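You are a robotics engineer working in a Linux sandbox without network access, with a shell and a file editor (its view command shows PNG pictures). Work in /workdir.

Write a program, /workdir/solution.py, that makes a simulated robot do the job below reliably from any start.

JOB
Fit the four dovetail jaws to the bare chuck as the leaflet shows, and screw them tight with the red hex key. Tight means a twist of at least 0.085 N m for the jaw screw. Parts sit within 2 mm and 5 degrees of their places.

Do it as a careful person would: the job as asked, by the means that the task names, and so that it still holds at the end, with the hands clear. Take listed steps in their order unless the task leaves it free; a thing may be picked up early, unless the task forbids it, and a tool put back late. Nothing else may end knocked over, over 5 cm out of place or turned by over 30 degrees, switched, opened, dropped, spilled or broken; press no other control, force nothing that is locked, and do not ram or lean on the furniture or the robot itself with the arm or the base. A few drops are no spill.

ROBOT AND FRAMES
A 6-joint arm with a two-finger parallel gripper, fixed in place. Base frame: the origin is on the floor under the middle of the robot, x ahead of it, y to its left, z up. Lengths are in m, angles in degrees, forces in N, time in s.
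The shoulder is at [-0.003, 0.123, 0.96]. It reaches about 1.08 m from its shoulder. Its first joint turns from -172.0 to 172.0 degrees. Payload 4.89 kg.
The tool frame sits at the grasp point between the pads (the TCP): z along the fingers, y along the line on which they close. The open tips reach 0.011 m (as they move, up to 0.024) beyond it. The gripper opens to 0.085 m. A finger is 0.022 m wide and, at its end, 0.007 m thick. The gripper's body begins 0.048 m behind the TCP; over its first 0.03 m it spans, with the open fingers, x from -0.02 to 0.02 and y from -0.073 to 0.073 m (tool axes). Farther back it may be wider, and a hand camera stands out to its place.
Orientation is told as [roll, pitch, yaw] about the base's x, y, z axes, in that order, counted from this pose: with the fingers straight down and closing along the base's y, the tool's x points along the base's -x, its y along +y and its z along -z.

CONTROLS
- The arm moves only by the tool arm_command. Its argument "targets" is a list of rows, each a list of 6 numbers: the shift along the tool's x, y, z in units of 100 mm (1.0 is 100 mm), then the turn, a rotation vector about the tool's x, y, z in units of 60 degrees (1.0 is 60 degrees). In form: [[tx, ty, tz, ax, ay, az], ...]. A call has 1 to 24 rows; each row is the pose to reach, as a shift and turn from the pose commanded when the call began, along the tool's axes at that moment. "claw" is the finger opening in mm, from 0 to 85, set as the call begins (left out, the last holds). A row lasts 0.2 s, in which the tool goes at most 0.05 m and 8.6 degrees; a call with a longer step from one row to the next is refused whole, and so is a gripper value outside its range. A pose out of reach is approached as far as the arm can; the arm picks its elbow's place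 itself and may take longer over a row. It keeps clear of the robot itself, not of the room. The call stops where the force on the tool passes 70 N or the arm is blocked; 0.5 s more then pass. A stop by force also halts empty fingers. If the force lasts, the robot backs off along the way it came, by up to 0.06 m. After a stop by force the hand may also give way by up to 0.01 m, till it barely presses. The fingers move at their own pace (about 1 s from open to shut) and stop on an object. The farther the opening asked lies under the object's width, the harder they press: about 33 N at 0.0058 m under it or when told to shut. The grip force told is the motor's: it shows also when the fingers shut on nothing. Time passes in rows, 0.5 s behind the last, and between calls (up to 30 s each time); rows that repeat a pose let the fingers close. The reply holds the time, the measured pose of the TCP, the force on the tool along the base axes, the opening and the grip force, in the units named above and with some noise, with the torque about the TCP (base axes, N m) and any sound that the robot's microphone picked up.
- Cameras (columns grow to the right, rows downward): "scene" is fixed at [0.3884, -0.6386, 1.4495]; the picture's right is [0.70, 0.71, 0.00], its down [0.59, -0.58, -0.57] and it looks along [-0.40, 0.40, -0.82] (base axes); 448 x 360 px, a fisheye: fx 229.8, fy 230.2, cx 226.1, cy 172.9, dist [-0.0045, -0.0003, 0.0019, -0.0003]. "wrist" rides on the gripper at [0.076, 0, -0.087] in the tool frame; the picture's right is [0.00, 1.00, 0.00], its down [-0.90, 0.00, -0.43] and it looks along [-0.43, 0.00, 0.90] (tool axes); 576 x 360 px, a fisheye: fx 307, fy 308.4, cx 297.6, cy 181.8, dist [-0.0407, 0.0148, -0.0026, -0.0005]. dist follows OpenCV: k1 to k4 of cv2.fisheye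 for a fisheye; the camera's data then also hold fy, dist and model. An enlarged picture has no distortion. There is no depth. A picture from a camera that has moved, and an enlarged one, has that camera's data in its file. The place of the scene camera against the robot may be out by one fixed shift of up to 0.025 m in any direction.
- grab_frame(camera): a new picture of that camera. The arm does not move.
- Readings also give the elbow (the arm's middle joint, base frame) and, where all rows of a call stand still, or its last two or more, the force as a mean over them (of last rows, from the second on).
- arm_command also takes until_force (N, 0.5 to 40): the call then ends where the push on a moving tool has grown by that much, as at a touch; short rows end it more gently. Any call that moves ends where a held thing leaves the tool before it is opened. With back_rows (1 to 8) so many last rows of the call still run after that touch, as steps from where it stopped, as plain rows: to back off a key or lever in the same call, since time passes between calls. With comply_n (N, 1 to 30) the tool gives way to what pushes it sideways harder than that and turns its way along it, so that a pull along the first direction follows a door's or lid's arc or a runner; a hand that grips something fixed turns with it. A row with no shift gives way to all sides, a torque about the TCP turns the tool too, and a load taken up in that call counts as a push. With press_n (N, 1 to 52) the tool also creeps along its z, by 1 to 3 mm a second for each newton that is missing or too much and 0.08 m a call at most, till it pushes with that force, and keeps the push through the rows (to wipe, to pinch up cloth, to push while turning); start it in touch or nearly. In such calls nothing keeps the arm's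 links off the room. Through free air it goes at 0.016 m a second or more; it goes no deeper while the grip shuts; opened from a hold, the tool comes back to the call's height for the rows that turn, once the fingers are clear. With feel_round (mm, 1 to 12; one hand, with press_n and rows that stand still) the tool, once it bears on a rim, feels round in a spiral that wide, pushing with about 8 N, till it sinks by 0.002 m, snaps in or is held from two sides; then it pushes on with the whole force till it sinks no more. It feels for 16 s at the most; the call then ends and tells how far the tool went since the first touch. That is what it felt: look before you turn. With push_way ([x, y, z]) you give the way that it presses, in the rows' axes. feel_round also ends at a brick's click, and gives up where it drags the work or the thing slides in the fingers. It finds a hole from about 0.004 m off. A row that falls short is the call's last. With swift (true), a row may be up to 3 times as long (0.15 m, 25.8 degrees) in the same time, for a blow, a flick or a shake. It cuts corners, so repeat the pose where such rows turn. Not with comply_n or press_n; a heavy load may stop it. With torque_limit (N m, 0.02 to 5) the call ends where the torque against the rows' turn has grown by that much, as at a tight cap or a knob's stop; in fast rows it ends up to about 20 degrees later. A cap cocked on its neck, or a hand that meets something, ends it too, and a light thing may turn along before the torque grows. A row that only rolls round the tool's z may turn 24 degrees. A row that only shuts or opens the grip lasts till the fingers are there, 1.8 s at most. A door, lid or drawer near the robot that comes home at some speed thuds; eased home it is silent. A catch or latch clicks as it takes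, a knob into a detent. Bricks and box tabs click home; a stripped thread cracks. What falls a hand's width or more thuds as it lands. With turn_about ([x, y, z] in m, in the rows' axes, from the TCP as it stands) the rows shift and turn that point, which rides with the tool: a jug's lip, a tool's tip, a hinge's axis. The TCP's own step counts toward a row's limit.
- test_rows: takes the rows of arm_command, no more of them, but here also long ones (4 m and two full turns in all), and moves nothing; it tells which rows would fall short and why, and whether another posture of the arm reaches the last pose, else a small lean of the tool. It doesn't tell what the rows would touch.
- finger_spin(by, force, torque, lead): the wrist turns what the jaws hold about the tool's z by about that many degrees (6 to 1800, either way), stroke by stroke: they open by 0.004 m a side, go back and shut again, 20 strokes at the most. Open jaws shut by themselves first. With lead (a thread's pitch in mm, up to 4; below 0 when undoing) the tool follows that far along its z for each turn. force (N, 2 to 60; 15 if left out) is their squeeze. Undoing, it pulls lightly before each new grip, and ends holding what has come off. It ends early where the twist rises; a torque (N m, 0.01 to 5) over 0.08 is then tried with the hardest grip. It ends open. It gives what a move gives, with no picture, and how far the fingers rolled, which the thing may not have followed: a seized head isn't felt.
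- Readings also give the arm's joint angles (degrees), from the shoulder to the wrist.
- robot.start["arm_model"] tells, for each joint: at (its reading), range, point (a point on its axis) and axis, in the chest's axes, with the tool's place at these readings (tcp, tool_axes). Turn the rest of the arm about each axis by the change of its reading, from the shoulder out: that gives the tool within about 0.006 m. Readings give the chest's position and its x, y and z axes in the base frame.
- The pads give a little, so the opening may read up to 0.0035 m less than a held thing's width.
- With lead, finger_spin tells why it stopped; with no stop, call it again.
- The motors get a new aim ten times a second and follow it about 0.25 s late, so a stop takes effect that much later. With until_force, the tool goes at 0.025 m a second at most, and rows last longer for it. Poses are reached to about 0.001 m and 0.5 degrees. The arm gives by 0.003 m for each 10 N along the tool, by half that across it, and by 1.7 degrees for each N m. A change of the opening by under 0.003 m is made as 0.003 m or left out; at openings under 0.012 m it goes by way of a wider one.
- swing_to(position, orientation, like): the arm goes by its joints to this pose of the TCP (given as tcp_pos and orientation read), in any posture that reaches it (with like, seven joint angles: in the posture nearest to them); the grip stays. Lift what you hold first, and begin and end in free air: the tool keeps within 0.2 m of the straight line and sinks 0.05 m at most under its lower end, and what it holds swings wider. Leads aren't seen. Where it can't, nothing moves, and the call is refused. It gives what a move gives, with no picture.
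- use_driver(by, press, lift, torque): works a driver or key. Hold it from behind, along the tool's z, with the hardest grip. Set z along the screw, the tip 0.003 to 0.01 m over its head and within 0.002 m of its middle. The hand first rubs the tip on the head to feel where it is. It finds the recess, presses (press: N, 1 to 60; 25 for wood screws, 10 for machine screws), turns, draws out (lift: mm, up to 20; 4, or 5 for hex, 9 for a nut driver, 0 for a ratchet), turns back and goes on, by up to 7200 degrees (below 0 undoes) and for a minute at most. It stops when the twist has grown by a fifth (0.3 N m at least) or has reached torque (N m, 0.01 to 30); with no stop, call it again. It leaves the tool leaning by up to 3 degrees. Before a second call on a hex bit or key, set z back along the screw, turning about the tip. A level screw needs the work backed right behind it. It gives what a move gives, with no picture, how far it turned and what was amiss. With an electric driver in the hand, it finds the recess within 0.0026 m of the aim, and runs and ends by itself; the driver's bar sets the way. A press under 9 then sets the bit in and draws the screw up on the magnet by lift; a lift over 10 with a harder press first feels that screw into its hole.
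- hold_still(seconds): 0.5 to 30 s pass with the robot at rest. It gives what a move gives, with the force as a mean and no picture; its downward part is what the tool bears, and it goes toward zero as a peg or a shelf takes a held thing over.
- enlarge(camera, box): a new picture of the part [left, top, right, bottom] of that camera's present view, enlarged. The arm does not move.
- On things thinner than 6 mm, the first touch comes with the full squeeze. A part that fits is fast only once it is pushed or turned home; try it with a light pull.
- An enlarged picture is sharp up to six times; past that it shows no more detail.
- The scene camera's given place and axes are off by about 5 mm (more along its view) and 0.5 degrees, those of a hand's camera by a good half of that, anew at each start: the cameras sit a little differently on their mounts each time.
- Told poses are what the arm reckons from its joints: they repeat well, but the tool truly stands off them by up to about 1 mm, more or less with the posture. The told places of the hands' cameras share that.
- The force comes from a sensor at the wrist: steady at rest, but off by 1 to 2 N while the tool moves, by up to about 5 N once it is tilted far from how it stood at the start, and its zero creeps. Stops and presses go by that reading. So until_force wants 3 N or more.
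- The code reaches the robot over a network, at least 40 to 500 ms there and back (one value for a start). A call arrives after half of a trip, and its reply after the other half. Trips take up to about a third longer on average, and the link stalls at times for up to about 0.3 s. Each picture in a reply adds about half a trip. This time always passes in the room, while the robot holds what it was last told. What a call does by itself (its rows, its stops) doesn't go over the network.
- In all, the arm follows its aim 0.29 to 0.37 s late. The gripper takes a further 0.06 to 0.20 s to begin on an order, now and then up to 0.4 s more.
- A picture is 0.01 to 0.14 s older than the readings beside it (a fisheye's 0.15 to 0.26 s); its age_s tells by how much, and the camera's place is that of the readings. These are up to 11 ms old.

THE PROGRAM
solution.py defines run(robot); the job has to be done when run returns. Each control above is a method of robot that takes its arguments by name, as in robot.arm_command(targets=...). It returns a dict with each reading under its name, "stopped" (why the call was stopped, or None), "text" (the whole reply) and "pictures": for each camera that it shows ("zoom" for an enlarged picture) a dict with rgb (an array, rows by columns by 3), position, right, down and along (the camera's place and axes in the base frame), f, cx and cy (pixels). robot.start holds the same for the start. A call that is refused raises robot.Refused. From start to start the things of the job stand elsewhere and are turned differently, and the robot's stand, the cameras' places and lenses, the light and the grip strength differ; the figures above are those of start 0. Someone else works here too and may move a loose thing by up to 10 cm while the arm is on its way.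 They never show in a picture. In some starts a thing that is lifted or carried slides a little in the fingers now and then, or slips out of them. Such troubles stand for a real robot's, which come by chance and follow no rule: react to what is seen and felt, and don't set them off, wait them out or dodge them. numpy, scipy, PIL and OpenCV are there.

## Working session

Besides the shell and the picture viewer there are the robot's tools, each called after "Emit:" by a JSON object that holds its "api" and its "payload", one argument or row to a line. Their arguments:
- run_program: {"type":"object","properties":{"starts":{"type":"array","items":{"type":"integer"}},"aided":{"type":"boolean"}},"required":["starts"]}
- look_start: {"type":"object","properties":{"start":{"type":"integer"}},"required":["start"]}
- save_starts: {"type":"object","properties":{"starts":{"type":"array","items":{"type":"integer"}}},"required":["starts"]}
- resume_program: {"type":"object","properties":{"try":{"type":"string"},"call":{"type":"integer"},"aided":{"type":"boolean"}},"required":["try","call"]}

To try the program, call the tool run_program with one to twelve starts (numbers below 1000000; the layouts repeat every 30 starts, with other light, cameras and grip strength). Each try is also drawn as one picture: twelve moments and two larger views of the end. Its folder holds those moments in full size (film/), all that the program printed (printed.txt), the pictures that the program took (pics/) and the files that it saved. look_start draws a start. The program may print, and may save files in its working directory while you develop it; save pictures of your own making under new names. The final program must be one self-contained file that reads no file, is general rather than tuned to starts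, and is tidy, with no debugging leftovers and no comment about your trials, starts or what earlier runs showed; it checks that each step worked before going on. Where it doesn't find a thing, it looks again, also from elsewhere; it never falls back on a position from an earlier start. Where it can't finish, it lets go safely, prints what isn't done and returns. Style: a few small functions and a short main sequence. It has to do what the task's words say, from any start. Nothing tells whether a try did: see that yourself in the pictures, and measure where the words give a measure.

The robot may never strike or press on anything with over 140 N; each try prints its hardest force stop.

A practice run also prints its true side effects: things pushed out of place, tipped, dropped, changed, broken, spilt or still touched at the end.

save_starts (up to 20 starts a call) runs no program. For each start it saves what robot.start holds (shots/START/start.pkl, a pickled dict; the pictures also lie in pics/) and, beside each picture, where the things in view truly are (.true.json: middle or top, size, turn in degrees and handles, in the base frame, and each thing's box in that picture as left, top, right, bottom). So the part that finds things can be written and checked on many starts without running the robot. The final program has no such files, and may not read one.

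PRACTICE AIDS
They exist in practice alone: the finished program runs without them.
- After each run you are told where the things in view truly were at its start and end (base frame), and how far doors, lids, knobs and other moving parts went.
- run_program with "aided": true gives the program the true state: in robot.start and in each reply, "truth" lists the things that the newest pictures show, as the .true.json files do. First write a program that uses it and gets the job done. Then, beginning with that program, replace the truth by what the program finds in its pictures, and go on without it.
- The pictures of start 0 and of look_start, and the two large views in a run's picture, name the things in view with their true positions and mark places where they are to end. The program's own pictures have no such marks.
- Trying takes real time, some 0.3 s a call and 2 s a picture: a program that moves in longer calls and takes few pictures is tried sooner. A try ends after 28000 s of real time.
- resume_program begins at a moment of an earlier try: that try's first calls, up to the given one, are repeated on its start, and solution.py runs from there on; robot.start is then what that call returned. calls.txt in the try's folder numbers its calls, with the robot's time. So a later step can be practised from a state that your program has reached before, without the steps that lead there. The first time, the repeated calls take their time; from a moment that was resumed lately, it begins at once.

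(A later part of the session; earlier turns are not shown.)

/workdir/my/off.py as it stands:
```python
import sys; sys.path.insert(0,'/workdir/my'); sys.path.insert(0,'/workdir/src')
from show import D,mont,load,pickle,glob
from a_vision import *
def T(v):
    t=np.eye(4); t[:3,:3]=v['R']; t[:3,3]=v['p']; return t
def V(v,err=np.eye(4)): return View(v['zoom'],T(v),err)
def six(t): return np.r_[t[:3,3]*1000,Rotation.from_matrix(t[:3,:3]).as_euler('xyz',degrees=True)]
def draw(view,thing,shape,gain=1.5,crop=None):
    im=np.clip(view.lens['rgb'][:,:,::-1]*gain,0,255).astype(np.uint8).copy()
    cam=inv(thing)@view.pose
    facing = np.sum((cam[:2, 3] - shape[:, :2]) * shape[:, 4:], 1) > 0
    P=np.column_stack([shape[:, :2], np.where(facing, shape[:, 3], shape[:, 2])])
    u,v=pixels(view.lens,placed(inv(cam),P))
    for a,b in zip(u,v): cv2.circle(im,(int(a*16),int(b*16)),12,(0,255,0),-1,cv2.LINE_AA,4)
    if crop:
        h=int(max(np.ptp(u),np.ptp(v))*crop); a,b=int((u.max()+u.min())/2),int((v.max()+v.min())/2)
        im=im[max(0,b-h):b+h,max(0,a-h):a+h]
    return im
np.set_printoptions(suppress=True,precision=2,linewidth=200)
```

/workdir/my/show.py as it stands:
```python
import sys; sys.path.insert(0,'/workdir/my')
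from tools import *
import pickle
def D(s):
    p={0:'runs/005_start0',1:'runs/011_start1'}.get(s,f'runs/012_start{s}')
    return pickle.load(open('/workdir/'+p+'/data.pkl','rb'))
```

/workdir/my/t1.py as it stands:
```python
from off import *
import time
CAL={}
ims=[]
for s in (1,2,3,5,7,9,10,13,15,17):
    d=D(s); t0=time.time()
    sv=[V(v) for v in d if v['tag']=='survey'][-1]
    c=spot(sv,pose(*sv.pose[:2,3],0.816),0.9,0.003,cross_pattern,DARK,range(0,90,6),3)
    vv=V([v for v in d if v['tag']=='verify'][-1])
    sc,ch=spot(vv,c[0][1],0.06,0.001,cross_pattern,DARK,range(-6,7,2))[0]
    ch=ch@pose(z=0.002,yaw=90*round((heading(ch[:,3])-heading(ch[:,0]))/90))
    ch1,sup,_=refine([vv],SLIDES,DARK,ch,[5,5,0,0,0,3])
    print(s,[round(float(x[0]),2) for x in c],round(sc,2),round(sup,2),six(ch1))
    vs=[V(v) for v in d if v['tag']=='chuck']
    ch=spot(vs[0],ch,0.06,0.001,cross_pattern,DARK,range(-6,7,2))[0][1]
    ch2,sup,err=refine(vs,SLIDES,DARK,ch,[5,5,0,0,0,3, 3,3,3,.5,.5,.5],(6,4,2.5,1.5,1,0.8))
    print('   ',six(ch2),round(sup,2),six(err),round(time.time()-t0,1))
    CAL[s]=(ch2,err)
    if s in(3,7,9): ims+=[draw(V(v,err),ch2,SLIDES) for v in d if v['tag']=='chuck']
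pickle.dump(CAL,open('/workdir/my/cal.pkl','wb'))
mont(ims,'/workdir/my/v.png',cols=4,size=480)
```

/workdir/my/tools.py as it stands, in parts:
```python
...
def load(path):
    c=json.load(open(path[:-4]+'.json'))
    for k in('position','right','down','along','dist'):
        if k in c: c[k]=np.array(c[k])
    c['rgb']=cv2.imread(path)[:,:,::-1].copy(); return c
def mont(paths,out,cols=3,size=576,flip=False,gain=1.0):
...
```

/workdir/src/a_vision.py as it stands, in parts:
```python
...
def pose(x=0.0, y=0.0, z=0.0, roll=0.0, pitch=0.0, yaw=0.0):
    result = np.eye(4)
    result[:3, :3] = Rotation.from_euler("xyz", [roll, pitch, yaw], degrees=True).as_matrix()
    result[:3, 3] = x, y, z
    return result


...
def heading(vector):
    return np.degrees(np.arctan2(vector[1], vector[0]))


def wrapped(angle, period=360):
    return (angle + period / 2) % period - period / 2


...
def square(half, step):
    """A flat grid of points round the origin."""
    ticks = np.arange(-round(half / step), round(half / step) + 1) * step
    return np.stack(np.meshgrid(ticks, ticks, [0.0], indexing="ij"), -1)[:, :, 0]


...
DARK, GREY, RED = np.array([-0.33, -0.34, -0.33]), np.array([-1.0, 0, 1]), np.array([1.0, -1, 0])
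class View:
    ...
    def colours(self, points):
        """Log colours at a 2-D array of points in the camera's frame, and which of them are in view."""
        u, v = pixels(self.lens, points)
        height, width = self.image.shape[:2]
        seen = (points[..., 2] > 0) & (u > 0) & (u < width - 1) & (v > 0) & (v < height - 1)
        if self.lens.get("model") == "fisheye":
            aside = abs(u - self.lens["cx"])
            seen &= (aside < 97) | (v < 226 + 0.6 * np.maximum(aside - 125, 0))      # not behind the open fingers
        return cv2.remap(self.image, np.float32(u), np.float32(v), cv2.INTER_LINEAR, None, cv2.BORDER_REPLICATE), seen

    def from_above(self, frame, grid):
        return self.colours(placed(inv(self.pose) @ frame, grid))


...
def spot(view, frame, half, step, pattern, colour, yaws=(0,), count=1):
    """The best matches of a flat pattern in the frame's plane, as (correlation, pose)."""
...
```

View /workdir/my/v.png

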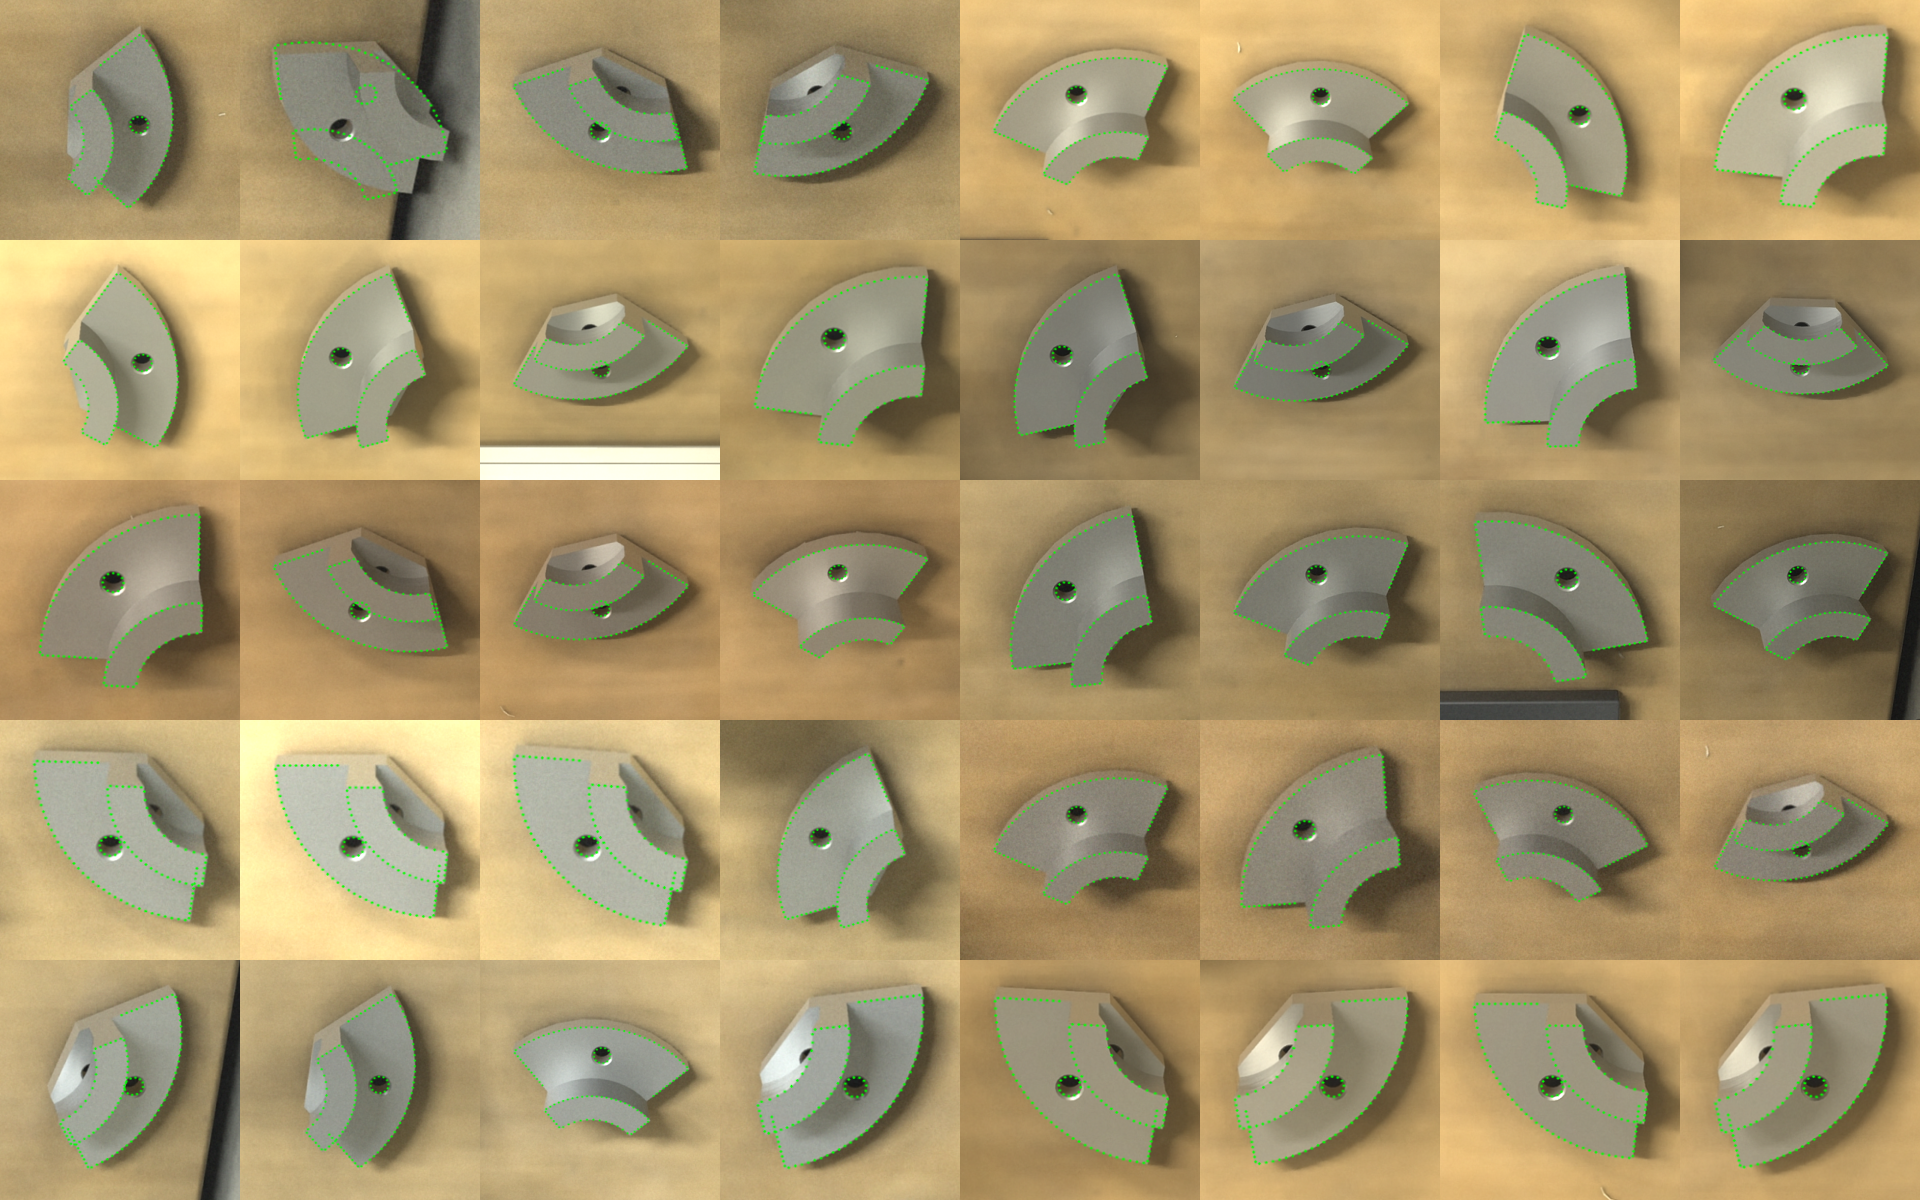

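```bash
cd /workdir; sed -i 's/seen &= (aside < 97) | /seen \&= (aside < 55 + 0.2 * v) | /' src/a_vision.py; cd my; python3 t1.py | grep -A1 '^13'; cat > t5.py <<'E'
from off import *
import time
CAL=pickle.load(open('cal.pkl','rb')); ims=[]; E=[]
for s in CAL:
    ch,err=CAL[s]; d=D(s)
    tr={tuple(t['centre']):t for v in d for t in v['truth'] if t['name']=='dovetail jaw'}
    key=[t for v in d for t in v['truth'] if t['name']=='red hex key'][0]
    for v in d:
        if v['tag'] not in('overA','overB'): continue
        w=V(v,err); t0=time.time(); out=[]
        for sc,p in spot(w,ch@pose(-.04,.05,0.753-.818),0.28,0.003,jaw_pattern,GREY,range(0,360,15),8):
            t=min(tr.values(),key=lambda t:norm(p[:2,3]-t['centre'][:2])); e=norm(p[:2,3]-t['centre'][:2])*1000
            out.append(f"{sc:.2f}:"+(f"OK{e:.0f}/{wrapped(heading(p[:,0])-t['yaw']):.0f}" if e<20 else str(np.round((inv(ch)@p)[:2,3]*100).astype(int))))
        print(s,v['tag'],' '.join(out),round(time.time()-t0,2))
        out=[]
        for sc,p in spot(w,ch@pose(0,-.05,0.845-.818),0.3,0.003,handle_pattern,RED,range(0,180,6),3):
            e=norm(p[:2,3]-key['centre'][:2])*1000
            out.append(f"{sc:.2f}:"+(f"OK{e:.0f}/{wrapped(heading(p[:,0])-key['yaw'],180):.0f}" if e<20 else str(np.round((inv(ch)@p)[:2,3]*100).astype(int))))
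        print('      key',' '.join(out))
        c,seen=w.from_above(ch@pose(-.04,0,-.078),square(.34,.003))
        im=np.clip((np.exp(c)-10)*1.3,0,255).astype(np.uint8)[:,:,::-1]*seen[...,None]
        ims.append(im[::-1,::-1].copy())
mont(ims,'v.png',cols=5,size=380)
E
python3 t5.py
```

```text
13 [0.81, 0.5, 0.48] 0.76 0.78 [727.62 177.95 818.     0.     0.    -0.02]
    [730.32 174.88 818.     0.     0.    -0.12] 0.84 [ 1.27 -0.88 -1.81  0.25 -0.29  0.09] 1.0
1 overA 0.85:OK4/-2 0.80:OK6/4 0.78:OK7/0 0.57:OK7/-180 0.57:[-3  6] 0.55:[-4 -6] 0.52:[20 10] 0.50:[ 22 -23] 0.17
      key 0.66:OK3/6 0.47:[-19 -28] 0.47:[-12 -23]
1 overB 0.82:OK5/0 0.82:OK6/4 0.61:[-4  5] 0.60:[-4 -6] 0.55:OK7/-152 0.52:[20 10] 0.50:[ 3 -6] 0.48:[5 0] 0.16
      key 0.85:OK3/0 0.54:[-14 -28] 0.47:[  5 -30]
2 overA 0.80:OK1/2 0.78:OK3/-7 0.71:OK0/-145 0.61:OK6/16 0.58:[-4  5] 0.56:[-4 -5] 0.53:[22 14] 0.50:[ 15 -23] 0.16
      key 0.50:[-12 -23] 0.49:[-19 -29] 0.32:[  7 -16]
2 overB 0.86:OK2/2 0.83:OK1/-7 0.82:OK2/1 0.80:OK0/5 0.61:[-4  5] 0.60:[-4 -5] 0.56:[22 15] 0.51:[ 3 -6] 0.16
      key 0.88:OK1/5 0.53:[-14 -28] 0.46:[  5 -30]
3 overA 0.81:OK3/4 0.79:OK1/-4 0.77:OK5/1 0.71:OK1/6 0.57:[-4  5] 0.55:[-4 -6] 0.51:[ 21 -18] 0.51:[ 4 -6] 0.16
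      key 0.64:OK4/6 0.48:[-19 -28] 0.46:[-11 -23]
3 overB 0.82:OK4/1 0.79:OK1/6 0.61:[-4  5] 0.60:[-4 -6] 0.51:[ 20 -17] 0.51:[ 2 -6] 0.50:[5 0] 0.48:[3 6] 0.16
      key 0.74:OK6/0 0.53:[-13 -28] 0.47:[  5 -30]
5 overA 0.85:OK2/-0 0.84:OK1/-4 0.79:OK7/-13 0.75:OK3/-1 0.67:[24 20] 0.65:[ 24 -17] 0.57:[-5  4] 0.56:[24 12] 0.16
      key 0.49:[ 11 -18] 0.45:[-19 -28] 0.44:[-11 -23]
5 overB 0.83:OK3/2 0.81:OK1/-1 0.60:[-4 -5] 0.60:[-4  5] 0.51:[ 2 -6] 0.50:[24 16] 0.50:[5 0] 0.47:[2 6] 0.16
      key 0.77:OK2/5 0.54:[-14 -28] 0.49:[  5 -30]
7 overA 0.83:OK4/4 0.83:OK5/3 0.66:OK5/180 0.66:[24 12] 0.62:OK12/-56 0.57:[-4  5] 0.56:[24  8] 0.55:[24  1] 0.16
      key 0.64:OK9/7 0.47:[-19 -28] 0.47:[-12 -23]
7 overB 0.85:OK5/-0 0.74:OK3/4 0.73:OK3/-11 0.61:[-4  5] 0.61:[-4 -5] 0.55:[24 12] 0.52:[ 3 -6] 0.50:[5 0] 0.16
      key 0.92:OK3/1 0.50:[-14 -28] 0.46:[  5 -30]
9 overA 0.83:OK2/5 0.79:OK2/-8 0.79:OK1/-8 0.56:[-4  5] 0.54:[-5 -5] 0.51:[18 16] 0.50:[4 5] 0.48:[ 4 -5] 0.16
      key 0.74:OK4/5 0.46:[-19 -28] 0.45:[-11 -23]
9 overB 0.84:OK2/-8 0.76:OK4/-3 0.60:[-4  5] 0.60:[-4 -5] 0.51:[18 16] 0.49:[5 0] 0.49:[ 3 -6] 0.48:[3 6] 0.16
      key 0.90:OK1/-1 0.52:[-14 -28] 0.48:[  5 -30]
10 overA 0.85:OK2/2 0.84:OK0/7 0.74:OK1/-155 0.72:OK5/-176 0.59:[-4  5] 0.56:[-4 -5] 0.52:[22 10] 0.50:[20 -9] 0.16
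      key 0.71:OK0/5 0.50:[-19 -28] 0.48:[-11 -23]
10 overB 0.84:OK2/4 0.78:OK1/10 0.60:[-4  5] 0.60:[-4 -5] 0.60:OK6/-143 0.55:[24 10] 0.50:[ 2 -6] 0.49:[5 0] 0.16
      key 0.87:OK3/-1 0.54:[-14 -29] 0.45:[  5 -30]
13 overA 0.84:OK2/-1 0.73:OK3/-7 0.71:OK1/8 0.70:OK3/138 0.61:[24  7] 0.58:[-4  5] 0.56:[-4 -6] 0.54:[ 21 -17] 0.16
      key 0.68:OK4/2 0.46:[-12 -23] 0.46:[-19 -28]
13 overB 0.82:OK3/-1 0.82:OK0/-7 0.79:OK2/3 0.78:OK4/-7 0.64:[24  7] 0.60:[-4  5] 0.60:[-4 -6] 0.53:[24  4] 0.16
      key 0.85:OK3/2 0.52:[-14 -30] 0.45:[  5 -30]
15 overA 0.82:OK3/5 0.80:OK5/4 0.78:OK5/-6 0.68:OK3/-9 0.59:[-4  5] 0.56:[-5 -5] 0.52:[21 15] 0.51:[ 4 -5] 0.16
      key 0.50:OK7/20 0.50:[-19 -28] 0.47:[-11 -23]
15 overB 0.82:OK5/-6 0.81:OK3/5 0.80:OK4/4 0.77:OK3/-9 0.61:[-4  5] 0.60:[-4 -6] 0.53:[21 15] 0.51:[ 3 -6] 0.16
      key 0.84:OK4/2 0.53:[-14 -28] 0.48:[  5 -30]
17 overA 0.85:OK2/2 0.81:OK3/5 0.79:OK7/9 0.78:OK5/-8 0.70:[ 22 -23] 0.58:[-3  6] 0.55:[-4 -6] 0.54:[22 11] 0.16
      key 0.65:OK6/-0 0.47:[-19 -28] 0.46:[-11 -23]
17 overB 0.83:OK3/5 0.82:OK3/-6 0.81:OK4/-8 0.60:[-4  5] 0.60:[-4 -5] 0.56:[23 11] 0.51:[ 2 -6] 0.50:[5 0] 0.17
      key 0.80:OK4/6 0.51:[-14 -28] 0.48:[  5 -30]
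```

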